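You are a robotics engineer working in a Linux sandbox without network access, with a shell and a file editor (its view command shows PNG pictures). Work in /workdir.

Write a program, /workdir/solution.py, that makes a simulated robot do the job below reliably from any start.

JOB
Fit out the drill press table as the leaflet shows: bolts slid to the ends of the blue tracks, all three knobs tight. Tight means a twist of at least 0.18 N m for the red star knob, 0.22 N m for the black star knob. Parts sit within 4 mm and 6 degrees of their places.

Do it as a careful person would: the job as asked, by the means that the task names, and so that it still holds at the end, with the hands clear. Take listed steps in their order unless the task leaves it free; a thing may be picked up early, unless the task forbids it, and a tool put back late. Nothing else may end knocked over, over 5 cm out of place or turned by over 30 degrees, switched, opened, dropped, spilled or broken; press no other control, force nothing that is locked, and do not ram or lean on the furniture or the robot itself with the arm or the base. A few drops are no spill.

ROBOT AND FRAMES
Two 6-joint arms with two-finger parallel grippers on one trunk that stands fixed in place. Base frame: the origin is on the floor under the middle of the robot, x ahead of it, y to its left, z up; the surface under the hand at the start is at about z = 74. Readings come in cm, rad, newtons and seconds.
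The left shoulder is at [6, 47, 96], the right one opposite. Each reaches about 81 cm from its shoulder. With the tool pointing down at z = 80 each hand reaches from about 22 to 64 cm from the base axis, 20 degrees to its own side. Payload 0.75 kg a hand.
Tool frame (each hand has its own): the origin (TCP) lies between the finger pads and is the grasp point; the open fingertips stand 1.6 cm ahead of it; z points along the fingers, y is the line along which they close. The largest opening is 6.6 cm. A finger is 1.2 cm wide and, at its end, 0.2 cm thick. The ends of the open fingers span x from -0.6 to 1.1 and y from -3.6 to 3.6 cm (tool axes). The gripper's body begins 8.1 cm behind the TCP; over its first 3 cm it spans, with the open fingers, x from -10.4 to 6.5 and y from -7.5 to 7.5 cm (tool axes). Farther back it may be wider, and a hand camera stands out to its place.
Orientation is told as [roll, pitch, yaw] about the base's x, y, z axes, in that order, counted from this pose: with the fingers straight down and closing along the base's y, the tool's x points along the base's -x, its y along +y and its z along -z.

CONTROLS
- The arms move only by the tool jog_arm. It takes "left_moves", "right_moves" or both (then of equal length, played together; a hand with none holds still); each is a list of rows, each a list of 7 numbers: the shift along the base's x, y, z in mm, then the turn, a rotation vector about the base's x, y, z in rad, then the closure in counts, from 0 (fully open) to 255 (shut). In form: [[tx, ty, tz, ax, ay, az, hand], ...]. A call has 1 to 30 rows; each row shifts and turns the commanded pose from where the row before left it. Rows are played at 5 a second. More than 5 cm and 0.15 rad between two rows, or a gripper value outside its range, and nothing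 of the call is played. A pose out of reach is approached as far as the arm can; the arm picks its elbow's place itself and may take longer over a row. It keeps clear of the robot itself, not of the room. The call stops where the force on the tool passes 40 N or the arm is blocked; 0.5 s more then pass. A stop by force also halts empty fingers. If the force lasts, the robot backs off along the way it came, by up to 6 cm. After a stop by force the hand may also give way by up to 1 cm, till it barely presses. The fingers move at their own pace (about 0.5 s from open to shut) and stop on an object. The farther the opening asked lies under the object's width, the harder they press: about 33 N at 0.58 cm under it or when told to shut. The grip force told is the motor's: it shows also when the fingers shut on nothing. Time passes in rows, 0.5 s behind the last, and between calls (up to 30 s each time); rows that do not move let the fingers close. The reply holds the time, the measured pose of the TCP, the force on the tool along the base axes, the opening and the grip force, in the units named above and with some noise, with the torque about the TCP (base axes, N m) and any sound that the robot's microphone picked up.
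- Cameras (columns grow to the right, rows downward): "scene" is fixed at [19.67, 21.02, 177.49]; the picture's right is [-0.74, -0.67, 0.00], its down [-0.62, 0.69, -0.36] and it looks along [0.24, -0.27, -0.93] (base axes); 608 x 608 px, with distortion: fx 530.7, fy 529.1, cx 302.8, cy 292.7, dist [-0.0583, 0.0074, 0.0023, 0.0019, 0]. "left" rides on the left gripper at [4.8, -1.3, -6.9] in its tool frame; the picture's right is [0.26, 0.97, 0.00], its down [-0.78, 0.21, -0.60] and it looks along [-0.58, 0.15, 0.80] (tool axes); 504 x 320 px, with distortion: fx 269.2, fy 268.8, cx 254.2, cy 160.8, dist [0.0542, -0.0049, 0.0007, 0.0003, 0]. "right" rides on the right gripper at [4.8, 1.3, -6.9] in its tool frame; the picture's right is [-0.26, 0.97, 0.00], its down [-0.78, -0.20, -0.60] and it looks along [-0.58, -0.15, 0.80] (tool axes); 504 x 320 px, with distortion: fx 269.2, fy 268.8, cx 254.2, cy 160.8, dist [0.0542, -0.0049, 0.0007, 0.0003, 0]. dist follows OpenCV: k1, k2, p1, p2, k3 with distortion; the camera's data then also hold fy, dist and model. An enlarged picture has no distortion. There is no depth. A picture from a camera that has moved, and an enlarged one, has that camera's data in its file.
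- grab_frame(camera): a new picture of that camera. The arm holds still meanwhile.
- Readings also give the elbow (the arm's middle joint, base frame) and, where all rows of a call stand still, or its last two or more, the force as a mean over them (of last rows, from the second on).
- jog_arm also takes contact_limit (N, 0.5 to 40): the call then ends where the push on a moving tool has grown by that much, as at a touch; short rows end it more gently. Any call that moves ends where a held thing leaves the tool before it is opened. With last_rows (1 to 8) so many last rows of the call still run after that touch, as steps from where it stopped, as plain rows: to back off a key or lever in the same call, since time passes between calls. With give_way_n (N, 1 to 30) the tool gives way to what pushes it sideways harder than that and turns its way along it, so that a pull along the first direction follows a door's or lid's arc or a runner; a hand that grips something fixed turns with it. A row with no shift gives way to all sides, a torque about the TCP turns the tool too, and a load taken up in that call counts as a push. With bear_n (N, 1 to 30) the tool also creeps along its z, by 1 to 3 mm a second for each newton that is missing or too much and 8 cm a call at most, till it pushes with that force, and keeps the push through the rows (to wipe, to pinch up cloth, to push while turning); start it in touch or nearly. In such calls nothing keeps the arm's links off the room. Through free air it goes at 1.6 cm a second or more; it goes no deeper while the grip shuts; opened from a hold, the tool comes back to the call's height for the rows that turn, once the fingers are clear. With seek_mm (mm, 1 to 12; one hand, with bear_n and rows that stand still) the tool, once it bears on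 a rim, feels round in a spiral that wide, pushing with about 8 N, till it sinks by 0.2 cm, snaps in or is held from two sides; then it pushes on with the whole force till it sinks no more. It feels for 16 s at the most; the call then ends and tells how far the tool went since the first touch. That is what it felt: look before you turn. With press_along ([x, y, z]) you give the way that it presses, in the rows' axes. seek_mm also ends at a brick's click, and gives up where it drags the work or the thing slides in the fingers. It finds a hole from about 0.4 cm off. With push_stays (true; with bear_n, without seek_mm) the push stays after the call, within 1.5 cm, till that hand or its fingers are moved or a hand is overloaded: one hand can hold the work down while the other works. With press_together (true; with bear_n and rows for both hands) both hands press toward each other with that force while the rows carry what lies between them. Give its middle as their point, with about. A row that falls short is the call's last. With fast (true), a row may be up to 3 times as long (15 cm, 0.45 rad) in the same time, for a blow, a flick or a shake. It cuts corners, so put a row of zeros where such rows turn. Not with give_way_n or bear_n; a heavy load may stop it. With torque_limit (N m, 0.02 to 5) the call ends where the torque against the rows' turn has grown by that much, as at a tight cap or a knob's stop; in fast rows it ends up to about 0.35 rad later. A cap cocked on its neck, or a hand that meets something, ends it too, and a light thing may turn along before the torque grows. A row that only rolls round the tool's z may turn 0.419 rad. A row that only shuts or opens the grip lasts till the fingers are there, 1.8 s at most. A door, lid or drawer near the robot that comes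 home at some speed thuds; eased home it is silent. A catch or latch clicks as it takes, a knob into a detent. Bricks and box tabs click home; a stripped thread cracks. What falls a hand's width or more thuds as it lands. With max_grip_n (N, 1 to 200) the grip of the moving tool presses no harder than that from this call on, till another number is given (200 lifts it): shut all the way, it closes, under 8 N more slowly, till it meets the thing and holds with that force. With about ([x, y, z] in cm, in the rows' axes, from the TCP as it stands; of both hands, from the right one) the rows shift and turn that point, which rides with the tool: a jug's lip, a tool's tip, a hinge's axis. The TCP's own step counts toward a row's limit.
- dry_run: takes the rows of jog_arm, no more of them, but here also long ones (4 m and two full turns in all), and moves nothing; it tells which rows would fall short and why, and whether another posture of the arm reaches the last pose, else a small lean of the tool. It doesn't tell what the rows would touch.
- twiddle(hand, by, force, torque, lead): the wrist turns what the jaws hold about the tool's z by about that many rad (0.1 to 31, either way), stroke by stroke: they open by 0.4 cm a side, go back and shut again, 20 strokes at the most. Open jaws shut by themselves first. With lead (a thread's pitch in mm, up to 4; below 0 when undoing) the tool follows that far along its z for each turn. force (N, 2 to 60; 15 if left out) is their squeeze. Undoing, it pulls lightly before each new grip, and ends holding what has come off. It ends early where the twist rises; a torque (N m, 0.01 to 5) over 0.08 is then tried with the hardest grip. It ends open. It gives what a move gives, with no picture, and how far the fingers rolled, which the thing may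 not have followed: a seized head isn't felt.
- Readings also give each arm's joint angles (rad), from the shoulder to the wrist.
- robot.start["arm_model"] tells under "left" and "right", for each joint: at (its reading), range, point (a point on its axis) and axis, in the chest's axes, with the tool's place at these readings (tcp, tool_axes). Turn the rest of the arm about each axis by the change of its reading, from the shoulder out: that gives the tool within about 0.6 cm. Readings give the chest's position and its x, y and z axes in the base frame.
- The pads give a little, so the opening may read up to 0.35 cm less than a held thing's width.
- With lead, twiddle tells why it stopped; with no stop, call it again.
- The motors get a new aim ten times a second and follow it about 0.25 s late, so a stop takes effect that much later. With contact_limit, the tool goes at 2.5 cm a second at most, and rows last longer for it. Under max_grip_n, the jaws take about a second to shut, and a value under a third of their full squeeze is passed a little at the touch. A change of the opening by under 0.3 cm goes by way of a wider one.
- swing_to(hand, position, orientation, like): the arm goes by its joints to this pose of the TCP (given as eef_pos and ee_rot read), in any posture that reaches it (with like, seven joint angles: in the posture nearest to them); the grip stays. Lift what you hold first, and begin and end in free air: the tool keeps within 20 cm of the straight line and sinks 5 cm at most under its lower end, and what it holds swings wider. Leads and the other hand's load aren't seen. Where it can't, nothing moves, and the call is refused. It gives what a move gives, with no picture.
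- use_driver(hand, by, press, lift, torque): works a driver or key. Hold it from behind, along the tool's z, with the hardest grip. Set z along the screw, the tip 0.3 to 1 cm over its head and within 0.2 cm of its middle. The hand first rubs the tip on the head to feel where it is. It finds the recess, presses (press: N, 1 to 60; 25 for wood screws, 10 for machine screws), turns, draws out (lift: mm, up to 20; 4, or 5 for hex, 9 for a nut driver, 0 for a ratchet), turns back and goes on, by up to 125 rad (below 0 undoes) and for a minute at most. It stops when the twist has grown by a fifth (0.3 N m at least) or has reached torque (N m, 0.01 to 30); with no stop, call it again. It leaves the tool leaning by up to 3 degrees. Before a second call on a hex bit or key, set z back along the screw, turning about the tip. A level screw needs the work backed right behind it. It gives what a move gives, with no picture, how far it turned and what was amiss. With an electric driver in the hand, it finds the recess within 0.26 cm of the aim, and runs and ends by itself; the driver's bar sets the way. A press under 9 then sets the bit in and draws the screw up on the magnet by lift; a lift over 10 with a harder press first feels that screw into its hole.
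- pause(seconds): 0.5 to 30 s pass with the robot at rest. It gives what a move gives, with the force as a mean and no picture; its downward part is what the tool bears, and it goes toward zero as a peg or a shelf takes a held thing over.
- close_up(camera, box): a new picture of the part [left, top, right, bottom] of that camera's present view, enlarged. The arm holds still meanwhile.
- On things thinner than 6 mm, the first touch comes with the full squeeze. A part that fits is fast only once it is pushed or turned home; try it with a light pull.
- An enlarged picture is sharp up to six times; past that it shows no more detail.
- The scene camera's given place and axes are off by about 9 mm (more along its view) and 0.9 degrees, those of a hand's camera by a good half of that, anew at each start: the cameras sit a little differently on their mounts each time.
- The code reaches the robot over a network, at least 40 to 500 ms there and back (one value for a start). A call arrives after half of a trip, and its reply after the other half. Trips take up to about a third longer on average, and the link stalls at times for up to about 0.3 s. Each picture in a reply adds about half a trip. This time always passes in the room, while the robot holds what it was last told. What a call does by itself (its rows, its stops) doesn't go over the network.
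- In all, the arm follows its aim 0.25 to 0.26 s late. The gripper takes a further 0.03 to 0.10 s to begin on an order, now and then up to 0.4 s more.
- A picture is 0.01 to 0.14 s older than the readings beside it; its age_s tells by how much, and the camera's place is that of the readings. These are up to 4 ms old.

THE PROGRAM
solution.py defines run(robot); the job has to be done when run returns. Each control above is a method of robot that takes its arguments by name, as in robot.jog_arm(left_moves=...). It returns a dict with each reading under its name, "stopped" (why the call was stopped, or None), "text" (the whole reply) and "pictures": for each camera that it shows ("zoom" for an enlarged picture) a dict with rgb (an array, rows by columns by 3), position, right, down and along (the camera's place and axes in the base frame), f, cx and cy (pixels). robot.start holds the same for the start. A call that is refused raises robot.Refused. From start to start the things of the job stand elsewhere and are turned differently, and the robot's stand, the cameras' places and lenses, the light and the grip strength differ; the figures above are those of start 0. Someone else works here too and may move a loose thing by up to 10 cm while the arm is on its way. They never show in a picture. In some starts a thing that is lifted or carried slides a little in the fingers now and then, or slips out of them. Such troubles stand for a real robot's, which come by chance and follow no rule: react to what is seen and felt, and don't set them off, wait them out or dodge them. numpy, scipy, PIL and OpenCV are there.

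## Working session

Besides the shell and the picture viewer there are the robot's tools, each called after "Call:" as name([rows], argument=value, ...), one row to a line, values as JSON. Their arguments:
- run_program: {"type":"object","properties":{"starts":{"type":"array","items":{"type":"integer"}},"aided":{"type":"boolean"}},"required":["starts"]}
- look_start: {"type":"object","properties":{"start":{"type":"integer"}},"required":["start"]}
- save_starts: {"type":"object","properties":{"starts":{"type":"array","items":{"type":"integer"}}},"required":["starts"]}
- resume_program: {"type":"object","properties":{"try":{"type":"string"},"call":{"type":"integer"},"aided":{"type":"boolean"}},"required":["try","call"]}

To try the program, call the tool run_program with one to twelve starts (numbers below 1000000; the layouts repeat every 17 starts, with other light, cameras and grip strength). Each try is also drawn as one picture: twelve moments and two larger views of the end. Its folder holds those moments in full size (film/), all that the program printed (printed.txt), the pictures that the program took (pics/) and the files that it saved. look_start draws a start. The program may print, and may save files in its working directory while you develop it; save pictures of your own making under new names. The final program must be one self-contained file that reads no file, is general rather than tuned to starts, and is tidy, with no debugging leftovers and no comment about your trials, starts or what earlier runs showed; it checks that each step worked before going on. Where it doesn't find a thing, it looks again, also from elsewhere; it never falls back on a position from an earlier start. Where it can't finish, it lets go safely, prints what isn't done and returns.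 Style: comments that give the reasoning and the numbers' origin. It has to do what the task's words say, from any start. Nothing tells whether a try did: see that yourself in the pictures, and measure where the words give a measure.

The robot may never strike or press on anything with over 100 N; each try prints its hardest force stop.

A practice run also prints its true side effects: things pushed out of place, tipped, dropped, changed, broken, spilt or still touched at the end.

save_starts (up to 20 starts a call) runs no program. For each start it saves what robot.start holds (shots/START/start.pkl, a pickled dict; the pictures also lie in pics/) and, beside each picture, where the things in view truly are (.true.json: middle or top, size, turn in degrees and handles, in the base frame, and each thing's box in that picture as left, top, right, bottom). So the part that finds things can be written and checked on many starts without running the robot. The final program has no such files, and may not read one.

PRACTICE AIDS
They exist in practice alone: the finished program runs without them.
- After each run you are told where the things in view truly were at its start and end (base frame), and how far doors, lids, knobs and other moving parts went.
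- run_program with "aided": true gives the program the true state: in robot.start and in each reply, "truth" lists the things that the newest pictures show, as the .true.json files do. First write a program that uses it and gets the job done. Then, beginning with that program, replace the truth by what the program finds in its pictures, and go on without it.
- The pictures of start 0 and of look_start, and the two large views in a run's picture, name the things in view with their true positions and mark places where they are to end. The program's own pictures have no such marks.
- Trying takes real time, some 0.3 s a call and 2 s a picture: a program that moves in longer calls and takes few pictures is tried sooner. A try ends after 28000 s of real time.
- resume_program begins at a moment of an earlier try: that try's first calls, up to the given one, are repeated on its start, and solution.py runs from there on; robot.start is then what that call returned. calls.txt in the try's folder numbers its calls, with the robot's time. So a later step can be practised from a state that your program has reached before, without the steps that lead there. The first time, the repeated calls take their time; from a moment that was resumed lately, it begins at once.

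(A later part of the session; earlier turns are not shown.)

```bash
cd /workdir && cat src/h_cell.py src/g_search.py
```

```text
# ---------------------------------------------------------------- the work place

FOLDS = 0.9, -1.1  # the headings of a folded arm: out to its own side, or in along the platform


class Cell:
    """The robot and the things on its bench: looking, finding and moving about."""

    def __init__(self, robot):
        self.robot, self.belief = robot, Belief()
        self.arms = [Arm(robot, self.belief, side) for side in ("left", "right")]
        self.view = Picture(robot.start["pictures"]["scene"], None)
        self.camera = Frame(self.belief, self.view.read, [0.9, 0.9, 2.0, 0.016, 0.016, 0.016])
        self.things, self.table = [], None
        self.outline = np.zeros((0, 3))  # of the bench, in the scene camera's axes

    def add(self, kind, *details, **more):
        self.things.append(kind(self.belief, *details, **more))
        return self.things[-1]

    # ---- looking

    def picture(self, point=None, size=None):
        """From the scene camera, like Arm.picture."""
        if point is None:
            return Picture(self.robot.grab_frame(camera="scene")["pictures"]["scene"], self.camera)
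        return Picture(enlarge(self.robot, "scene", self.view,
                               apply(inv(self.camera.pose()), point), size), self.camera)

    def scenery(self):
        return self.things + [arm.jaws for arm in self.arms]

    def fit(self, picture, thing, least, slips=(np.zeros(6),), frame=None, moved=0.68):
        """Take in how a thing shows, if at least this share of its edges is found.

        It may have slipped, by the spreads given in rising order. A wrong pose can
        find more than half of the edges. So a slip is only tried while the fit is
        poor, and must reach the share moved and clearly beat the smaller slips.
        Returns whether it was found, or None if the picture does not cover its place.
        """
        belief, best, after = self.belief, 0, None
        before = belief.x, belief.P
        for number, slip in enumerate(slips):
            belief.P = before[1].copy()
            thing.loosen(slip, frame)
            share, *state = align(picture, thing, self.scenery())
            if share is None and not number:
                belief.P = before[1]
                return None
            if (share or 0) >= (max(moved, best + 0.12) if number else least):
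                best, after, thing.doubted = share, state, False
            if best > 0.78 - 0.06 * number:
                break
        belief.x, belief.P = after or before
        return bool(after)

    def calibrate(self, arm):
        """Find the camera's mount from where the fingers show, open and nearly shut."""
        found = []
        for gap, point in ((OPENING, None), (2.5, apply(arm.pose(), TIP / 2 * UP))):
            arm.grip(gap)
            picture = arm.picture(point, 4.5)
            picture.cover([])
            found.append(self.fit(picture, arm.jaws, 0.7))
        arm.grip(OPENING)
        return all(found)

    def confirm(self, eye, picture, thing, T, support):
        """Score by edges and colours that the thing lies at T, either way round.

        Returns the score, which is 2 at best, and the state of the belief if it does.
        """
        belief, shape, pictures = self.belief, thing.shape, [picture]
        middle = apply(T, shape.high[2] / 2 * UP)
        if shape.radius * picture.f[0] < 30 * norm(middle - picture.camera.pose()[:3, 3]):
            pictures = [eye.picture(middle, 2 * shape.radius + 6)]
        elif any(solid.telling for solid in shape.solids):
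            pictures.append(eye.picture(middle, 12))
        before, results = self.state(thing), [(0, None)]
        for flip in (0, np.pi) if shape.period > 4 else (0,):
            X = T @ level(0, 0, 0, flip)
            thing.put(inv(support.pose()) @ X if support else X, thing.resting(4) + thing.slant,
                      support)
            sight(pictures[0], thing, X)
            least = 1
            for shot in pictures:
                share, belief.x, belief.P = align(shot, thing, self.scenery())
                least = min(least, share or 0)
            alike = Patch(pictures[0], shape, inv(picture.camera.pose()) @ thing.pose(),
                          staged(self.things, picture.camera)).likeness(np.zeros((1, 6)))[0]
            if least > 0.42 and alike > 0.3:
                results.append((least + alike, self.state(thing)))
            self.restore(thing, before)
        return max(results, key=lambda result: result[0])

    def state(self, thing):
        return self.belief.x.copy(), self.belief.P.copy(), thing.base, thing.parent, thing.known

    def restore(self, thing, state):
        self.belief.x, self.belief.P = state[0].copy(), state[1].copy()
        thing.base, thing.parent, thing.known = state[2:]

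    def places(self, survey, thing, support):
        """Likely places of a thing in a picture: on the bench, or on top of a support."""
        camera = survey.picture.camera
        floor = support.pose()[2, 3] - BENCH + DECKS[support.shape] if support else 0.0
        others = [t for t in self.things if t.known and thing not in t.supports()]
        for T in survey.candidates(thing.shape, floor):
            # The leaflet's drawings look like the parts, and one knob like the other.
            top = apply(inv(camera.pose()), T[None, :3, 3] + thing.shape.high[2] * UP)
            middle = T[None, :3, 3] + thing.shape.high[2] / 2 * UP
            if not any(render(staged([t], camera), top)[0][0] < (1.1 if t.shape is LEAFLET else 1)
                       or t.shape.radius < 5 and t.shape.hull.distance(apply(inv(t.pose()), middle)) < 0
                       for t in others) and (
                    not support or support.shape.hull.distance(apply(inv(support.pose()), T[None, :3, 3])) < 1):
                yield T

    def search(self, eye, survey, thing, supports):
        """Look for a thing all over a picture, and keep the guise and place that score best."""
        best, kept, sure = thing.convincing, None, None
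        for support, guise in itertools.product(supports, thing.guises):
            for T in itertools.islice(self.places(survey, guise, support), 2 if support else 4):
                # After a sure find, only another guise at the same place is worth a look.
                if sure is None or guise is not kept[0] and norm(T[:2, 3] - sure) < 4:
                    score, state = self.confirm(eye, survey.picture, guise, T, support)
                    if score > best:
                        best, kept = score, (guise, state)
                        sure = T[:2, 3] if score > 1.45 else None
        if kept:
            self.restore(*kept)
            kept[0].doubted = False
        return bool(kept)

    def find(self, things, again=False, needed=True):
        """Search from the scene camera, then with each hand over its half of the bench."""
        def scan(eye):
            picture = eye.picture()
            self.gauge(picture)
            with contextlib.suppress(Failed):
                survey, supports = Survey(picture), [None]
                if again:  # a part may have fallen on a larger one
                    supports += [t for t in self.things if t.known and t.shape in DECKS
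                                 and t.shape.radius > things[0].shape.radius]
                elif eye is self:
                    self.outline = survey.bench(self.outline)
                unseen[:] = [t for t in unseen if not self.search(eye, survey, t, supports)]
            return not unseen

        unseen = list(things)
        for thing in things:
            for guise in thing.guises:
                guise.known = False
        if len(things[0].guises) > 1:  # how a fallen part lies shows best from close by
            if scan(self.hover(self.nearest(things[0]), things[0])):
                return
        for headings in zip(*(sorted(FOLDS, key=lambda fold: self.hidden(arm, fold))
                              for arm in self.arms)):
            for arm, heading in zip(self.arms, headings):
                self.park(arm, heading)
            if scan(self):
                return
        first = self.nearest(unseen[0])
        for arm, (out, swing) in itertools.product(
                sorted(self.arms, key=lambda arm: arm is not first) if needed else (),
                ((30, 0.9), (46, 0.8), (46, 0.3), (30, 0.2), (42, -0.2))):
            heading = -swing * np.sign(arm.chain.shoulder[1])
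            place = apply(level(*arm.chain.shoulder[:2], BENCH + 24, heading), (out, 0, 0))
            self.travel(arm, pointing(place, heading, -0.15))
            if scan(arm):
                return
        unseen[0].known = again  # its last place is still the best guess
        if needed:
            unseen[0].convincing = max(0.9, unseen[0].convincing - 0.15)
            raise Failed(f"the {unseen[0].name} is not to be seen")

    def hidden(self, arm, heading):
        """The share of the bench that a folded arm, 16 cm thick, hides from the scene camera."""
        T, eye = arm.folded(heading), self.camera.pose()[:3, 3]
        elbow = arm.chain.shoulder + arm.chain.upper * UP
        links = np.linspace(apply(T, -arm.chain.hand * UP), [elbow, T[:3, 3]], 5).reshape(-1, 3)
        rays = unit(grid(range(28, 72, 3), range(-50, 51, 4)).reshape(-1, 3) + BENCH * UP - eye)
        return (norm(np.cross(rays[:, None], links - eye)).min(1) < 8).mean()

    def gauge(self, picture):
        """Fit the things on the bench that show. That tells where the camera truly is."""
        for thing in self.things:
            if thing.known and not thing.parent and not isinstance(thing, Leaflet):
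                self.fit(picture, thing, 0.68)

    def spot(self, picture, thing, close=False, needed=True):
        """Fit a thing and all that it lies on, and notice if one of them has been moved.

        A close-up may hold too little of a thing to outvote a shadow or a reflection.
        """
        for loose in (*thing.supports()[::-1], thing):
            vital = not loose.parent or needed and loose is thing
            least = loose.least - 0.12 * close if vital else 0.55
            if self.fit(picture, loose, least, loose.moves()) is False and vital:
                raise Lost(loose)

    def hover(self, arm, thing, aside=0.0):
        """Hold a hand's camera over a thing, so that it shows between the open fingers."""
        place = thing.pose()[:3, 3]
        T = pointing(place, arm.bearing(place) + aside, 0) @ shift(8, 0, -20)
        self.travel(arm, arm.drawn_in(T, 2 * STRETCH))
        return arm

    def nearest(self, thing):
        return min(self.arms, key=lambda arm: norm(thing.pose()[:3, 3] - arm.chain.shoulder))

    def recognise(self, thing):
        """Whether a thing lies about where it is thought to, as seen from one of two sides."""
        arm = self.nearest(thing)
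        for aside in () if arm.held else (0.7, -0.7):
            self.hover(arm, thing, aside)
            if thing.parent:
                self.spot(arm.picture(), thing.parent, needed=False)
            picture = arm.picture(apply(thing.pose(), thing.shape.high[2] / 2 * UP),
                                  2 * thing.shape.radius + 6)
            if self.fit(picture, thing, 0.55, (thing.resting(0.15), thing.moves()[1])):
                return True
        return False

    # ---- moving about

    def obstacles(self, *skipped):
        return np.concatenate([apply(t.pose(), t.shape.top) for t in self.things
                               if t.known and t not in skipped] + [np.zeros((0, 3))])

    @staticmethod
    def clearance(T, gap, points, load=None):
        """The room around the hand at T. The fingers, placed by sight, need 7 mm less."""
        points = apply(inv(T), points[norm(points - T[:3, 3]) < 30])
        room = [solid.distance(points) for solid in HAND]
        room += [solid.distance(points) + 0.7 for solid in jaws_shape(round(gap, 2)).solids]
        if load:
            room.append(load.shape.hull.distance(apply(inv(load.local()), points)))
        return min(*room, apply(T, HAND[0].corners)[:, 2].min() - BENCH, off_platform(T) + 1.1)

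    def park(self, arm, heading=FOLDS[0]):
        """Fold an arm out of the way."""
        if arm.parked != heading:
            self.travel(arm, arm.folded(heading), alone=False)
            arm.parked = heading

    def travel(self, arm, T, alone=True):
        """Go up, over and down to T, no higher than is needed to stay clear."""
        for other in self.arms:
            if alone and other is not arm:
                self.park(other)
        arm.parked, points, load = None, self.obstacles(arm.held), arm.held
        hull = apply(load.local(), load.shape.hull.corners) if load else np.array([TIP * UP])
        for attempt in range(3):
            start = arm.pose()
            hang = max(-(hull @ X[2, :3]).min() for X in (start, T))
            # Loose parts stand up to 6 cm high, also where they are not known to be.
            for height, inward in itertools.product((7.5, 11, 15, 21), (0, 0.3, 0.6)):
                up, over = (arm.drawn_in(shift(z=max(0, BENCH + height + hang - X[2, 3])) @ X)
                            for X in (start, T))
                a, b = arm.joints_for(up), arm.joints_for(over)
                share = np.linspace(0, 1, int(abs(b - a).max() / 0.06) + 2)[:, None]
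                across = a + (b - a) * share + np.sin(np.pi * share) * inward * np.array(
                    [0, -1, 1.3, 0, -0.3, 0])
                poses = [arm.pose(q=q) for q in across]
                if all(self.clearance(X, arm.gap, points, load) > min(
                        2.5, 0.9 + 0.3 * min(norm(X[:3, 3] - Y[:3, 3]) for Y in (up, over)))
                       and apply(X, hull)[:, 2].min() > BENCH + 6.5 for X in poses):
                    break
            else:
                raise Failed("there is no clear way for the hand")
            if norm(up[:3, 3] - start[:3, 3]) > 0.5:
                arm.follow(arm.line(up))
            arm.anchor(a)
            if arm.follow(list(across[2::2]) + [b] + arm.line(T, over)):
                return
        raise Failed("the arm is blocked on its way")


# ---------------------------------------------------------------- search

class Survey:
    """One picture, laid flat on a grid over the bench, to find things anywhere in it."""

    PITCH = 0.5
    GRID = grid(np.arange(12, 92, PITCH), np.arange(-75, 80, PITCH))

    def __init__(self, picture):
        self.picture, self.layers = picture, {}
        self.back = inv(picture.camera.pose())
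        # The mat is the commonest colour in the middle of the bench. Its brightness
        # is followed from place to place, as the light falls off.
        colour, seen = self.layer(0)
        middle = seen & (abs(self.GRID[..., 0] - 45) < 20) & (abs(self.GRID[..., 1]) < 55)
        sample = colour[middle & (colour[..., 1] < 0.1)][::7]
        if len(sample) < 50:
            raise Failed("the picture does not show the bench")
        guesses = sample[::len(sample) // 50]
        near = (abs(sample - guesses[:, None]) < (0.2, 0.04, 0.04)).all(-1)
        self.mat = sample[near[near.sum(1).argmax()]].mean(0)
        self.bare = seen & (abs(colour - self.mat) < (0.6, 0.08, 0.08)).all(-1)
        self.light = (ndimage.gaussian_filter((colour[..., 0] - self.mat[0]) * self.bare, 12)
                      / (ndimage.gaussian_filter(self.bare * 1.0, 12) + 0.02))

    def layer(self, height):
        """The colours over the grid at this height, and where the picture shows them."""
        if height not in self.layers:
            pixels = self.picture.project(apply(self.back, self.GRID + (BENCH + height) * UP))
            self.layers[height] = colour_of(self.picture.sample(pixels)), self.picture.clear(pixels)
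        return self.layers[height]

    def likeness(self, paint, height):
        colour, seen = self.layer(height)
        off = colour - self.mat - PALETTE[paint, :3]
        off[..., 0] -= self.light
        hue = 0.06 + 0.25 * abs(PALETTE[paint, 1:3]).max()
        return np.where(seen, 1 / (1 + ((off / (1.3 * PALETTE[paint, 3], hue, hue)) ** 2).sum(-1)
                                   ** 2 / 4), 0.2).astype(np.float32)

    def candidates(self, shape, floor):
        """Likely poses of a shape: its colours from above, with other colours around."""
        points, paints, border = shape.from_above(min(0.5, shape.radius / 8), 1.2)
        away, nearest = cKDTree(points[:, :2]).query(border[:, :2])
        border[:, 2] = points[nearest, 2]
        # Only the leaflet's foot counts, as the rest may reach out of the picture.
        low = points[:, 2] < (4 if shape is LEAFLET else FAR)
        points, paints, border = points[low], paints[low], border[low[nearest] & (away > 0.6)]
        groups = [(p, points[paints == p], min(1, 8 * (paints == p).mean())) for p in set(paints)]
        groups += [(np.bincount(paints).argmax(), border, -1), (PAINT["bench"], border, 0.6)]
        draws, probes, maps = np.random.default_rng(0), [], {}
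        pad = int((shape.radius + 3) / self.PITCH)
        for paint, places, weight in groups:
            places = draws.permutation(places)[:int(60 * abs(weight)) + 1]
            for place in places:
                key = paint, round(floor + place[2])
                if key not in maps:
                    maps[key] = np.pad(self.likeness(*key), pad)
                probes.append((maps[key], place, np.float32(weight / len(places))))
        rows, columns = self.GRID.shape[:2]
        best, yaws = np.full((rows, columns), -FAR), np.zeros((rows, columns))
        for yaw in np.arange(0, shape.period, 0.7 / shape.radius / (1 + (shape.radius < 3))):
            score, R = np.zeros((rows, columns), np.float32), turn(UP * yaw)
            for likeness, place, weight in probes:
                i, j = pad + np.rint((R @ place)[:2] / self.PITCH).astype(int)
                score += weight * likeness[i:i + rows, j:j + columns]
            yaws[score > best], best = yaw, np.maximum(best, score)
        peaks = np.argwhere((best == ndimage.maximum_filter(best, 9)) & (best > 0.45))
        return [self.corrected(level(*self.GRID[i, j, :2], BENCH + floor, yaws[i, j]))
                for i, j in sorted(peaks, key=lambda peak: -best[tuple(peak)])[:12]]

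    def corrected(self, T):
        """A pose from the grid, for what has been learnt about the camera since that was laid."""
        camera = self.picture.camera.pose()
        eye, seen = camera[:3, 3], camera @ self.back @ T
        ray = seen[:3, 3] - eye
        return level(*eye + ray * (T[2, 3] - eye[2]) / ray[2], yaw_of(seen))

    def bench(self, outline):
        """An outline of the bench in the camera's axes, widened by the mat that shows."""
        labels = ndimage.label(ndimage.binary_opening(self.bare, iterations=2))[0]
        largest = labels == np.bincount(labels.ravel(), minlength=2)[1:].argmax() + 1
        # The floor before the bench may have the mat's colour, but is not part of its largest stretch.
        mat = (labels > 0) & (self.GRID[..., 0] >= self.GRID[largest, 0].min(initial=FAR))
        places = np.r_[self.GRID[mat] + BENCH * UP, apply(inv(self.back), outline)]
        return apply(self.back, places[ConvexHull(places[:, :2]).vertices])
```

```bash
cd /workdir && cat src/f_arm.py src/e_belief.py
```

```text
# ---------------------------------------------------------------- arms

JOINTS = [0, 1, 3, 4, 5, 6]  # the readings' third joint is a fixed one
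TICK = 2 * np.pi / 4096  # the step in which the joint readings change
OPENING = 6.6
# How far a joint's command must lead before the joint follows, and how far
# gravity offsets that band, as measured in moves back and forth. The shoulder's
# figures grow with its load; these hold with the hand 50 cm out.
FRICTION = np.array([2.3, 19, 7.5, 3, 4, 3.5]) * 1e-3
SAG = np.array([0, -25, -6.5, 0, 0, 0]) * 1e-3
# The wrist stays this far inside its full reach. Closer to it, the elbow's
# friction alone can read as the 40 N that stop the arm.
STRETCH = 2.0
PLATFORM = 19.5  # things keep ahead of this x: the robot's platform shows to end at 18


def off_platform(T):
    """The room between the hand and the robot's own platform, as dry_run outlines it."""
    body = T[..., :3, 3] - 8 * T[..., :3, 2]
    return body[..., 0] + 0.5 * body[..., 2] - 3 * abs(T[..., 0, 1]) - 64.9


class Chain:
    """The arm's nominal kinematics, from the model that the robot gives."""

    def __init__(self, model, chest):
        self.points = apply(chest, np.array(model["point"])[JOINTS])
        self.tool = chest @ pose(squared(model["tool_axes"]), model["tcp"])
        self.shoulder, elbow, wrist = self.points[[1, 2, 4]]
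        # The arms mirror each other. Counting some joints backwards makes them alike.
        axes = unit(np.array(model["axis"])[JOINTS] @ chest[:3, :3].T)
        self.signs = np.sign([axes[0, 2], 1, 1, axes[3] @ (wrist - elbow),
                              1, axes[5] @ self.tool[:3, 2]])
        self.axes, self.at = self.signs[:, None] * axes, self.signs * np.array(model["at"])[JOINTS]
        self.upper, self.fore = norm(elbow - self.shoulder), norm(wrist - elbow)
        self.hand = norm(self.tool[:3, 3] - wrist)
        self.zero = self.at[:3] - self.reach_out(wrist)

    def forward(self, q):
        """The tool's pose, and its Jacobian in the base's axes."""
        T, axes, points = np.eye(4), np.zeros((6, 3)), np.zeros((6, 3))
        for i, (axis, point) in enumerate(zip(self.axes, self.points)):
            axes[i], points[i] = T[:3, :3] @ axis, apply(T, point)
            R = turn(axis * (q[i] - self.at[i]))
            T = T @ pose(R, point - R @ point)
        T = T @ self.tool
        return T, np.c_[np.cross(axes, T[:3, 3] - points), axes].T

    def reach_out(self, wrist):
        """Waist, shoulder and elbow for a wrist point, by the law of cosines."""
        d = wrist - self.shoulder
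        out, far = norm(d[:2]), norm(d)
        upper = np.arctan2(d[2], out) + np.arccos(np.clip(
            (self.upper ** 2 + far ** 2 - self.fore ** 2) / (2 * self.upper * far), -1, 1))
        fore = np.arctan2(d[2] - self.upper * np.sin(upper), out - self.upper * np.cos(upper))
        return np.array([np.arctan2(d[1], d[0]), -upper, upper - fore])

    def spare(self, T):
        """How much farther out the wrist could go, for each of the tool poses T."""
        wrist = T[..., :3, 3] - self.hand * T[..., :3, 2]
        return self.upper + self.fore - norm(wrist - self.shoulder)

    def strain(self, T, margin=0.0):
        """A cost for each tool pose: for lean, stretch and twist; endless where out of reach."""
        along, spare = T[..., :3, 2], self.spare(T)
        out = T[..., :3, 3] - self.hand * along - self.shoulder
        far, out = norm(out), unit(out)
        side = unit(np.cross(UP, out))
        drop = np.arccos(np.clip((self.fore ** 2 + far ** 2 - self.upper ** 2)
                                 / (2 * self.fore * far), -1, 1))[..., None]
        fore = out * np.cos(drop) - np.cross(out, side) * np.sin(drop)
        bend = np.arccos(np.clip((fore * along).sum(-1), -1, 1))
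        roll = np.arctan2((along * side).sum(-1), (along * np.cross(side, fore)).sum(-1))
        # The cosine of the last joint's angle: 1 with the camera on the shoulder's side.
        facing = (T[..., :3, 1] * unit(np.cross(fore, along))).sum(-1)
        cost = (6 * (1 + along[..., 2]) + 0.12 * np.maximum(0, 4.3 + margin - spare)
                + 0.1 * (1 - facing) ** 2 + 0.1 * roll ** 2 + np.maximum(0, 0.7 - bend))
        # The wrist is singular with the tool along the forearm; the rest are the joints' ends.
        return np.where((spare > STRETCH + margin) & (off_platform(T) > margin) & (far > 20)
                        & (bend > 0.35) & (bend < 2.0) & (abs(roll) < 1.8)
                        & (facing > 0.03 * margin - 0.977), cost, np.inf)

    def inverse(self, T):
        along = T[:3, 2]
        q = np.r_[self.zero + self.reach_out(T[:3, 3] - self.hand * along), 0, 0, 0]
        fore, pitch = self.forward(q)[1][3:, 3:5].T
        q[3] = np.arctan2(along @ pitch, along @ np.cross(pitch, fore))
        q[4] = np.arccos(along @ fore)
        now, J = self.forward(q)
        q[5] = turn_of(T[:3, :3] @ now[:3, :3].T) @ J[3:, 5]
        for _ in range(2):  # Newton steps take out the rounding in the model
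            now, J = self.forward(q)
            miss = np.r_[T[:3, 3] - now[:3, 3], turn_of(T[:3, :3] @ now[:3, :3].T)]
            q += np.clip(np.linalg.lstsq(J, miss, rcond=None)[0], -0.05, 0.05)
        return q


class Arm(Frame):
    """One arm. As a frame it is the tool's true pose: the readings, corrected."""

    # What the offsets leave unexplained; it changes over some 10 cm of travel.
    UNEXPLAINED = np.array([0.05, 0.05, 0.04, 0.0015, 0.0015, 0.0015])

    def __init__(self, robot, belief, side):
        super().__init__(belief, spread=self.UNEXPLAINED)
        self.robot, self.side, start = robot, side, robot.start
        self.chain = Chain(start["arm_model"][side],
                           pose(squared(start["chest axes"]), start["chest position"]))
        # The task's "some millimetres and 2 to 6 degrees" lie mostly in the wrist.
        self.offsets = belief.add([0.02, 0.012, 0.015, 0.05, 0.05, 0.05])
        self.footing = belief.add([0.2, 0.2, 0.2, 0.004, 0.004, 0.0])
        self.q = self.chain.signs * np.array(start[side + "_joint angles"])[JOINTS]
        self.held, self.closure, self.parked = None, 0, None
        self.jaws = Thing(belief, "fingers", jaws_shape(OPENING))
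        self.jaws.put(np.eye(4), np.zeros(6), self)
        self.note(start)
        self.command = self.goal = self.q  # the last move's, in joint angles
        self.way = np.zeros(6)  # in which each joint last went: -1, 0 or 1
        self.trim, self.trials = np.zeros(6), 0  # learnt for the commands, from so many glides
        self.view = Picture(start["pictures"][side], None)
        self.mount = inv(self.chain.forward(self.q)[0]) @ self.view.read
        self.camera = Frame(belief, self.mount, [0.38, 0.3, 0.6, 0.005, 0.005, 0.005], self)

    # ---- where it is

    def slots(self):
        return np.r_[self.own, self.offsets, self.footing]

    def stand(self, x):
        return shift(*self.chain.shoulder) @ step(x[self.footing]) @ shift(*-self.chain.shoulder)

    def pose(self, x=None, q=None):
        x, q = self.belief.x if x is None else x, self.q if q is None else q
        return self.stand(x) @ self.chain.forward(q + x[self.offsets])[0] @ self.local(x)

    def joints_for(self, T):
        """The readings at which the tool truly is at T."""
        x = self.belief.x
        return self.chain.inverse(inv(self.stand(x)) @ T @ inv(self.local())) - x[self.offsets]

    def bearing(self, place):
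        return np.arctan2(*(place - self.chain.shoulder)[1::-1])

    def folded(self, heading):
        """The tool's pose with the upper arm upright, at a heading counted towards its own side."""
        heading *= np.sign(self.chain.shoulder[1])
        return pointing(apply(level(*self.chain.shoulder[:2], BENCH + 26, heading), (26, 0, 0)),
                        heading, 0)

    def drawn_in(self, T, spare=STRETCH):
        """T, brought into reach: leant about the fingertips by up to 7 degrees, then shifted."""
        inward, tips = unit((self.chain.shoulder - T[:3, 3]) * (1, 1, 0)), apply(T, TIP * UP)
        for _ in range(24):
            if self.chain.spare(T) > spare:
                return T
            T = pose(turn(0.005 * np.cross(UP, inward)), tips) @ shift(*-tips) @ T
        tried = spread_over(T, np.outer(np.arange(0, 30, 0.2), inward))
        return tried[(self.chain.spare(tried) > spare).argmax()]

    def moved_to(self, read):
        q = self.chain.inverse(read)
        change, self.q = abs(q - self.q), q
        kept = np.exp(-(change @ [6, 6, 3, 2, 2, 2]))
        T, J = self.chain.forward(q)
        J = np.r_[T[:3, :3].T @ J[:3], T[:3, :3].T @ J[3:]]
        rounding = J * np.where(change > TICK / 2, TICK / 3, TICK / 8)
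        self.belief.fade(self.own, kept, (1 - kept ** 2) * np.diag(self.UNEXPLAINED ** 2)
                         + rounding @ rounding.T)

    def note(self, reply):
        self.reply, self.gap = reply, reply[self.side + "_finger_gap"]
        self.moved_to(pose(Rotation.from_euler("xyz", reply[self.side + "_ee_rot"]).as_matrix()
                           @ DOWN, reply[self.side + "_eef_pos"]))
        self.jaws.shape = jaws_shape(round(self.gap, 2))

    def picture(self, point=None, size=None):
        """A new picture; with a point, an enlargement of size cm around it."""
        if point is None:
            data = self.robot.grab_frame(camera=self.side)["pictures"][self.side]
        else:
            data = enlarge(self.robot, self.side, self.view,
                           apply(inv(self.camera.pose()), point), size)
        picture = Picture(data, self.camera)
        self.moved_to(picture.read @ inv(self.mount))
        picture.cover([self.jaws])
        return picture

    # ---- how it moves

    def send(self, control, command, **details):
        """Call a control that ends at this joint command. False if the robot cut it short."""
        self.note(control(**details))
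        stopped, self.command = self.reply["stopped"], command
        if stopped:  # the robot then takes a pose near the one it reads as its command
            self.command, self.goal, self.way = self.q, self.q, np.zeros(6)
        if self.held and self.gap < 0.3 * self.held.width:
            part, self.held = self.held, None
            part.drop()
            raise Lost(part)
        return not stopped

    def play(self, commands, **options):
        """Send joint commands, one to a row."""
        poses = [self.chain.forward(q)[0] for q in [self.command, *commands]]
        rows = [[*(10 * (b[:3, 3] - a[:3, 3])).tolist(),
                 *turn_of(b[:3, :3] @ a[:3, :3].T).tolist(), self.closure]
                for a, b in zip(poses, poses[1:])]
        return all(self.send(self.robot.jog_arm, commands[:i + 30][-1], **options,
                             **{self.side + "_moves": rows[i:i + 30]})
                   for i in range(0, len(rows), 30))

    def anchor(self, q):
        """Set the command anew, for readings q close by. Rows are relative, so it drifts."""
        self.way, self.trim, self.trials = np.zeros(6), np.zeros(6), 0
        command = q + self.lead(q)
        T = self.chain.forward(command)[0]
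        with contextlib.suppress(self.robot.Refused):  # the old command will do
            self.send(self.robot.swing_to, command, hand=self.side, position=T[:3, 3].tolist(),
                      orientation=Rotation.from_matrix(T[:3, :3] @ DOWN).as_euler("xyz").tolist(),
                      like=np.insert(self.chain.signs * command, 2, 0).tolist())

    def between(self, a, b, stride):
        """Joint commands from a to b, within jog_arm's limits of 5 cm and 0.15 rad."""
        poses = [self.chain.forward(q)[0] for q in np.linspace(a, b, 9)]
        size = np.array([step_of(inv(s) @ t) for s, t in zip(poses, poses[1:])])
        # Nearly stretched, the elbow has to hurry, and its drag would read as a blow.
        stride = min(stride, max(1.2, 1.5 * self.chain.spare(np.array(poses)).min() - 2))
        count = 8 * max(norm(size[:, :3]).max() / stride, norm(size[:, 3:]).max() / 0.135)
        return list(np.linspace(a, b, int(count) + 2)[1:])

    def lead(self, q):
        """How far the commands must lead the readings q, for the way that each joint goes."""
        load = np.ones(6)
        load[1] = norm((self.chain.forward(q)[0][:3, 3] - self.chain.shoulder)[:2]) / 50
        return self.trim + load * (SAG + self.way * FRICTION)

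    def follow(self, goals, stride=4.0, onward=False, **options):
        """Go through these readings: from where the arm is, or onward from its last goal."""
        commands, here, self.goal = [self.command], self.goal if onward else self.q, goals[-1]
        for goal in goals:
            moving, before = abs(goal - here) > TICK, self.way
            self.way = np.where(moving, np.sign(goal - here), before)
            if (self.way != before)[:3].any() and abs(goal - here).max() < 0.2:
                commands += self.between(commands[-1], here + self.lead(here), 4.5)  # the slack
            commands += self.between(commands[-1], goal + self.lead(goal), stride)
            here = np.where(moving, goal, here)
        return self.play(commands[1:] + commands[-1:], **options)  # and a row to come to rest

    def relax(self):
        """Stop pushing, so that the hand does not spring away when it lets go."""
        self.way = 0.4 * self.way  # well inside the friction, also where that is less than usual
        self.follow([self.q])

    def miss(self, T, point):
        """How far a point of the tool has still to go, and the tool to turn, to get to T."""
        now = self.pose()
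        return np.r_[apply(T, point) - apply(now, point), turn_of(T[:3, :3] @ now[:3, :3].T)]

    def glide(self, T, point, beyond=0.0, back=UP):
        """Bring a point of the tool down to its place at T, and so many cm of height beyond it.

        It comes from the direction back. A joint that hardly moves stops anywhere
        within its friction, some millimetres off. So the hand rocks over the point
        on its last 1.6 cm: with all joints sliding, the point strays by only 0.7 mm.
        """
        place = apply(T, point)
        out = unit((place - self.chain.shoulder) * (1, 1, 0))
        rock = 0.017 * out + 0.006 * np.cross(UP, out)  # per cm: two slips of waist and elbow
        poses = [self.drawn_in(pose(turn(rock * h), place + h * back) @ shift(*-place) @ T)
                 for h in np.linspace(1.6, -beyond, int(5.5 + beyond / 0.4))]
        return self.follow(self.line(poses[0]) + [self.joints_for(X) for X in poses], 1.5)

    def settle(self, T, point, tolerance=0.07, tries=2, back=UP):
        """Glide to T through free air, and trim the commands by the mean of what they miss."""
        for _ in range(tries):
            if not self.glide(T, point, back=back):
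                break
            self.trials = min(self.trials + 1, 3)
            self.trim = np.clip(self.trim + (self.goal - self.q) / (self.trials + 0.15),
                                -0.035, 0.035)
            if (abs(self.miss(T, point)[:3]) < tolerance).all():
                break

    def line(self, T, start=None, pitch=2.0):
        """Readings along the straight way to T, every pitch cm."""
        start = self.pose() if start is None else start
        move, swing = T[:3, 3] - start[:3, 3], turn_of(T[:3, :3] @ start[:3, :3].T)
        count = int(max(norm(move) / pitch, norm(swing) / 0.1)) + 1
        return [self.joints_for(self.drawn_in(
                    pose(turn(swing * s) @ start[:3, :3], start[:3, 3] + move * s)))
                for s in np.arange(1, count + 1) / count]

    def proceed(self, T, pitch=0.8):
        """Go on to T from the last goal, not from where the arm lags, so no joint turns back."""
        return self.follow(self.line(T, self.pose(q=self.goal), pitch), pitch, onward=True)

    def roll(self, by, pace=0.4):
        """Turn the last joint alone, by pace rad to a row, and stand still for two rows."""
        share = np.r_[np.linspace(0, 1, int(abs(by) / pace) + 2)[1:], 1, 1]
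        return self.play(list(self.command + np.outer(share, by * np.eye(6)[5])))

    def twist(self):
        """The torque against a clockwise turn of the fingers, as the motors tell it."""
        return -np.dot(self.reply[self.side + "_torque"], self.chain.forward(self.q)[0][:3, 2])

    def sees(self, T, point):
        """Whether a point would show well inside the picture with the tool at T."""
        return self.view.shows(self.view.project(apply(inv(T @ self.camera.local()), point)), 50)

    def grip(self, gap, force=200):
        """Open or shut to this gap; the fingers stop on what is between them."""
        self.closure = float(np.clip(255 * (1 - gap / OPENING), 0, 255))
        self.play([self.command] * 4, max_grip_n=force)


def pointing(place, heading, tilt):
    """A tool pose that leans by tilt about its closing axis, pointing out along heading."""
    return pose(turn(UP * heading) @ turn([0, -tilt, 0]) @ DOWN, place)


def enlarge(robot, name, view, point, size):
    """A close-up, size cm high, of a point in the camera's axes; sharp up to six times."""
    half = view.size / 2 * np.clip(size * view.f[1] / point[2] / view.size[1], 1 / 6, 1)
    middle = np.clip(view.project(point), half, view.size - half)
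    box = np.rint(np.r_[middle - half, middle + half]).astype(int).tolist()
    return robot.close_up(camera=name, box=box)["pictures"]["zoom"]


# ---------------------------------------------------------------- belief

class Belief:
    """A Kalman filter over the corrections to all poses and calibrations."""

    def __init__(self):
        self.x, self.P = np.zeros(0), np.zeros((0, 0))

    def add(self, spread):
        slots = len(self.x) + np.arange(len(spread))
        self.x, self.P = np.pad(self.x, (0, len(slots))), np.pad(self.P, (0, len(slots)))
        self.reset(slots, spread)
        return slots

    def reset(self, slots, spread):
        self.x[slots] = self.P[slots] = self.P[:, slots] = 0
        self.P[slots, slots] = np.square(spread)

    def fade(self, slots, kept, noise):
        self.x[slots] *= kept
        self.P[slots] *= kept
        self.P[:, slots] *= kept
        self.P[np.ix_(slots, slots)] += noise

    def derivative(self, function, x, slots):
        """How a pose steps, in its own axes, with each correction."""
        back, result = inv(function(x)), np.zeros((6, len(x)))
        for i in set(slots):
            T = back @ function(x + 1e-4 * (np.arange(len(x)) == i))
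            result[:, i] = np.r_[T[:3, 3], T[2, 1], T[0, 2], T[1, 0]] / 1e-4
        return result

    def updated(self, x, H, misses, weights):
        """The belief after measurements that were linearised at x."""
        A = H.T @ (H * weights[:, None])
        P = np.linalg.solve(np.eye(len(x)) + self.P @ A, self.P)
        return self.x + P @ (H.T @ (weights * misses) + A @ (x - self.x)), (P + P.T) / 2


class Frame:
    """Something with an uncertain pose, in the room or riding on a parent."""

    def __init__(self, belief, base=np.eye(4), spread=np.zeros(6), parent=None):
        self.belief, self.own = belief, belief.add(np.zeros(6))
        self.put(base, spread, parent)

    def put(self, base, spread, parent=None):
        self.base, self.parent = base, parent
        self.belief.reset(self.own, spread)

    def loosen(self, spread, frame=None):
        """Allow for a slip, given along and about its own axes or those of a pose."""
        T = np.eye(4) if frame is None else inv(self.pose()) @ frame
        R = T[:3, :3]
        root = np.block([[R, np.cross(T[:3, 3], R.T).T], [0 * R, R]]) * spread
        self.belief.fade(self.own, 1.0, root @ root.T)

    def slots(self):
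        return np.r_[self.own, self.parent.slots()] if self.parent else self.own

    def local(self, x=None):
        return self.base @ step((self.belief.x if x is None else x)[self.own])

    def pose(self, x=None):
        return self.parent.pose(x) @ self.local(x) if self.parent else self.local(x)


class Thing(Frame):
    """A part of the job. Until it has been found, its place is not known."""

    def __init__(self, belief, name, shape):
        super().__init__(belief)
        self.name, self.shape, self.known = name, shape, False
        self.least = 0.37  # the share of its edges below which it counts as gone
        self.convincing = 1.2  # the score, of 2, that a search must reach; true finds get 1.3 up
        self.doubted = False  # it was let go of or missed, and has not been seen since
        self.guises = [self]  # and, once it has fallen, stand-ins for the ways it may lie
        self.slant = np.zeros(6)  # how far it may then lie from flat, as a spread

    def put(self, base, spread, parent=None):
        super().put(base, spread, parent)
        self.known = True

    def resting(self, slack):
        """The spread of a pose that may be off by slack cm, but lies flat on its support."""
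        return slack * np.array([1, 1, 0.005, 0.0005, 0.0005, min(0.2, 1 / self.shape.radius)])

    def moves(self):
        """The spreads of its pose if it has stayed put, and if it has been nudged."""
        return self.resting(0.04), self.resting(0.8)

    def supports(self):
        """What it rides on, down to the thing on the bench or the arm."""
        below = self.parent.supports() if isinstance(self.parent, Thing) else []
        return [self.parent, *below] if self.parent else []


class Leaflet(Thing):
    def resting(self, slack):
        """Its size and lean are only roughly known, so it must not gauge the camera."""
        return slack * np.array([1, 1, 0.5, 0.02, 0.02, 0.05])


def sight(picture, thing, T):
    """Take in that a search found the thing at T, to about 6 mm across the line of sight."""
    belief, camera = thing.belief, picture.camera
    D = belief.derivative(lambda x: inv(camera.pose(x)) @ thing.pose(x), belief.x,
                          np.r_[thing.slots(), camera.slots()])
    miss = step_of(inv(thing.pose()) @ T)
    ray = unit(apply(inv(thing.pose()), camera.pose()[:3, 3]))
    across = np.eye(3) - np.outer(ray, ray)
    belief.x, belief.P = belief.updated(
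        belief.x, np.r_[across @ D[:3], D[5:]],
        np.r_[across @ miss[:3], wrap(miss[5], thing.shape.period)],
        1 / np.array([0.6, 0.6, 0.6, 0.8 / thing.shape.radius]) ** 2)


def align(picture, thing, others):
    """Fit a thing to a picture; the belief is left as it is.

    Returns the share of the expected edge points that were found, or None if
    too little of the thing is in view to tell, and the belief after the fit.
    """
    belief, camera = thing.belief, picture.camera
    slots = np.r_[thing.slots(), camera.slots()]
    things = [thing] + [t for t in others if t is not thing]

    def in_camera(x):
        return inv(camera.pose(x)) @ thing.pose(x)

    def by_edges(x, P):
        for attempt in range(4):
            T = in_camera(x)
            edges = Edges(picture, thing.shape, T, staged(things, camera, x))
            if len(edges.points) < 10:
                return None, x, P
            D, slopes = belief.derivative(in_camera, x, slots), edges.slopes(T)
            covariance = D @ P @ D.T
            doubt = np.sqrt(((slopes @ covariance) * slopes).sum(1).max())
            edges.scan(int(np.clip(3 * doubt, 6 if attempt == 1 else 3, 60)))
            expected = edges.vote(slopes, covariance) if doubt > 1.5 else np.zeros(len(slopes))
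            width = (2.0 + 0.05 * edges.reach, 3.0, 1.5, 1.5)[attempt]
            offsets, found = edges.pick(expected, width)
            # An edge is located to 0.25 px and modelled to 0.12 mm. Its points share
            # these errors, so a whole edge counts as no more than four points.
            sigma = np.hypot(0.25, 0.012 * picture.f[0] / edges.depth)
            count = np.bincount(edges.lines, found)[edges.lines]
            weights = found * np.minimum(1, 4 / (count + 1e-6)) / sigma ** 2
            misses, off = offsets, offsets - expected
            for scale in (width, width / 2, 0, 0):
                robust = 1 / (1 + (off / np.maximum(scale, 2 * sigma)) ** 2)
                x, P = belief.updated(x, slopes @ D, misses, weights * robust)
                misses = off = offsets - edges.moved(in_camera(x))
            if attempt and abs(offsets - misses).max() < 1:
                break
        # Long edges count less in the share, so that a part slid along them is noticed.
        found &= abs(misses) < 0.5 + 2.5 * sigma
        share = np.average(found, weights=np.bincount(edges.lines)[edges.lines] ** -0.5)
        if edges.telling.sum() > 7:
            # Where there is only wood, its grain passes for up to half of these points.
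            share = min(share, max(0.01, 3 * found[edges.telling].mean() - 1.15))
        return share, x, P

    x, P = belief.x, belief.P
    D = belief.derivative(in_camera, x, slots)
    covariance = D @ P @ D.T + 1e-12 * np.eye(6)
    doubt = np.sqrt(np.diag(covariance) @ np.repeat([0.5, 0.5 * thing.shape.radius ** 2], 3))
    near = 0.05 + 0.025 * thing.shape.radius
    if doubt < 2 * near:
        return by_edges(x, P)
    # Edges are easily mistaken for each other from far off. So the colours lead the way too.
    patch = Patch(picture, thing.shape, in_camera(x),
                  staged([t for t in things if t is thing or t.name != "fingers"], camera))
    jump = P @ D.T @ np.linalg.solve(covariance, likeliest(patch.likeness, covariance, 400))
    led = by_edges(x + jump, P * (near / doubt) ** 2)
    return led if (led[0] or 0) > 0.8 else max(led, by_edges(x, P), key=lambda fit: fit[0] or 0)
```

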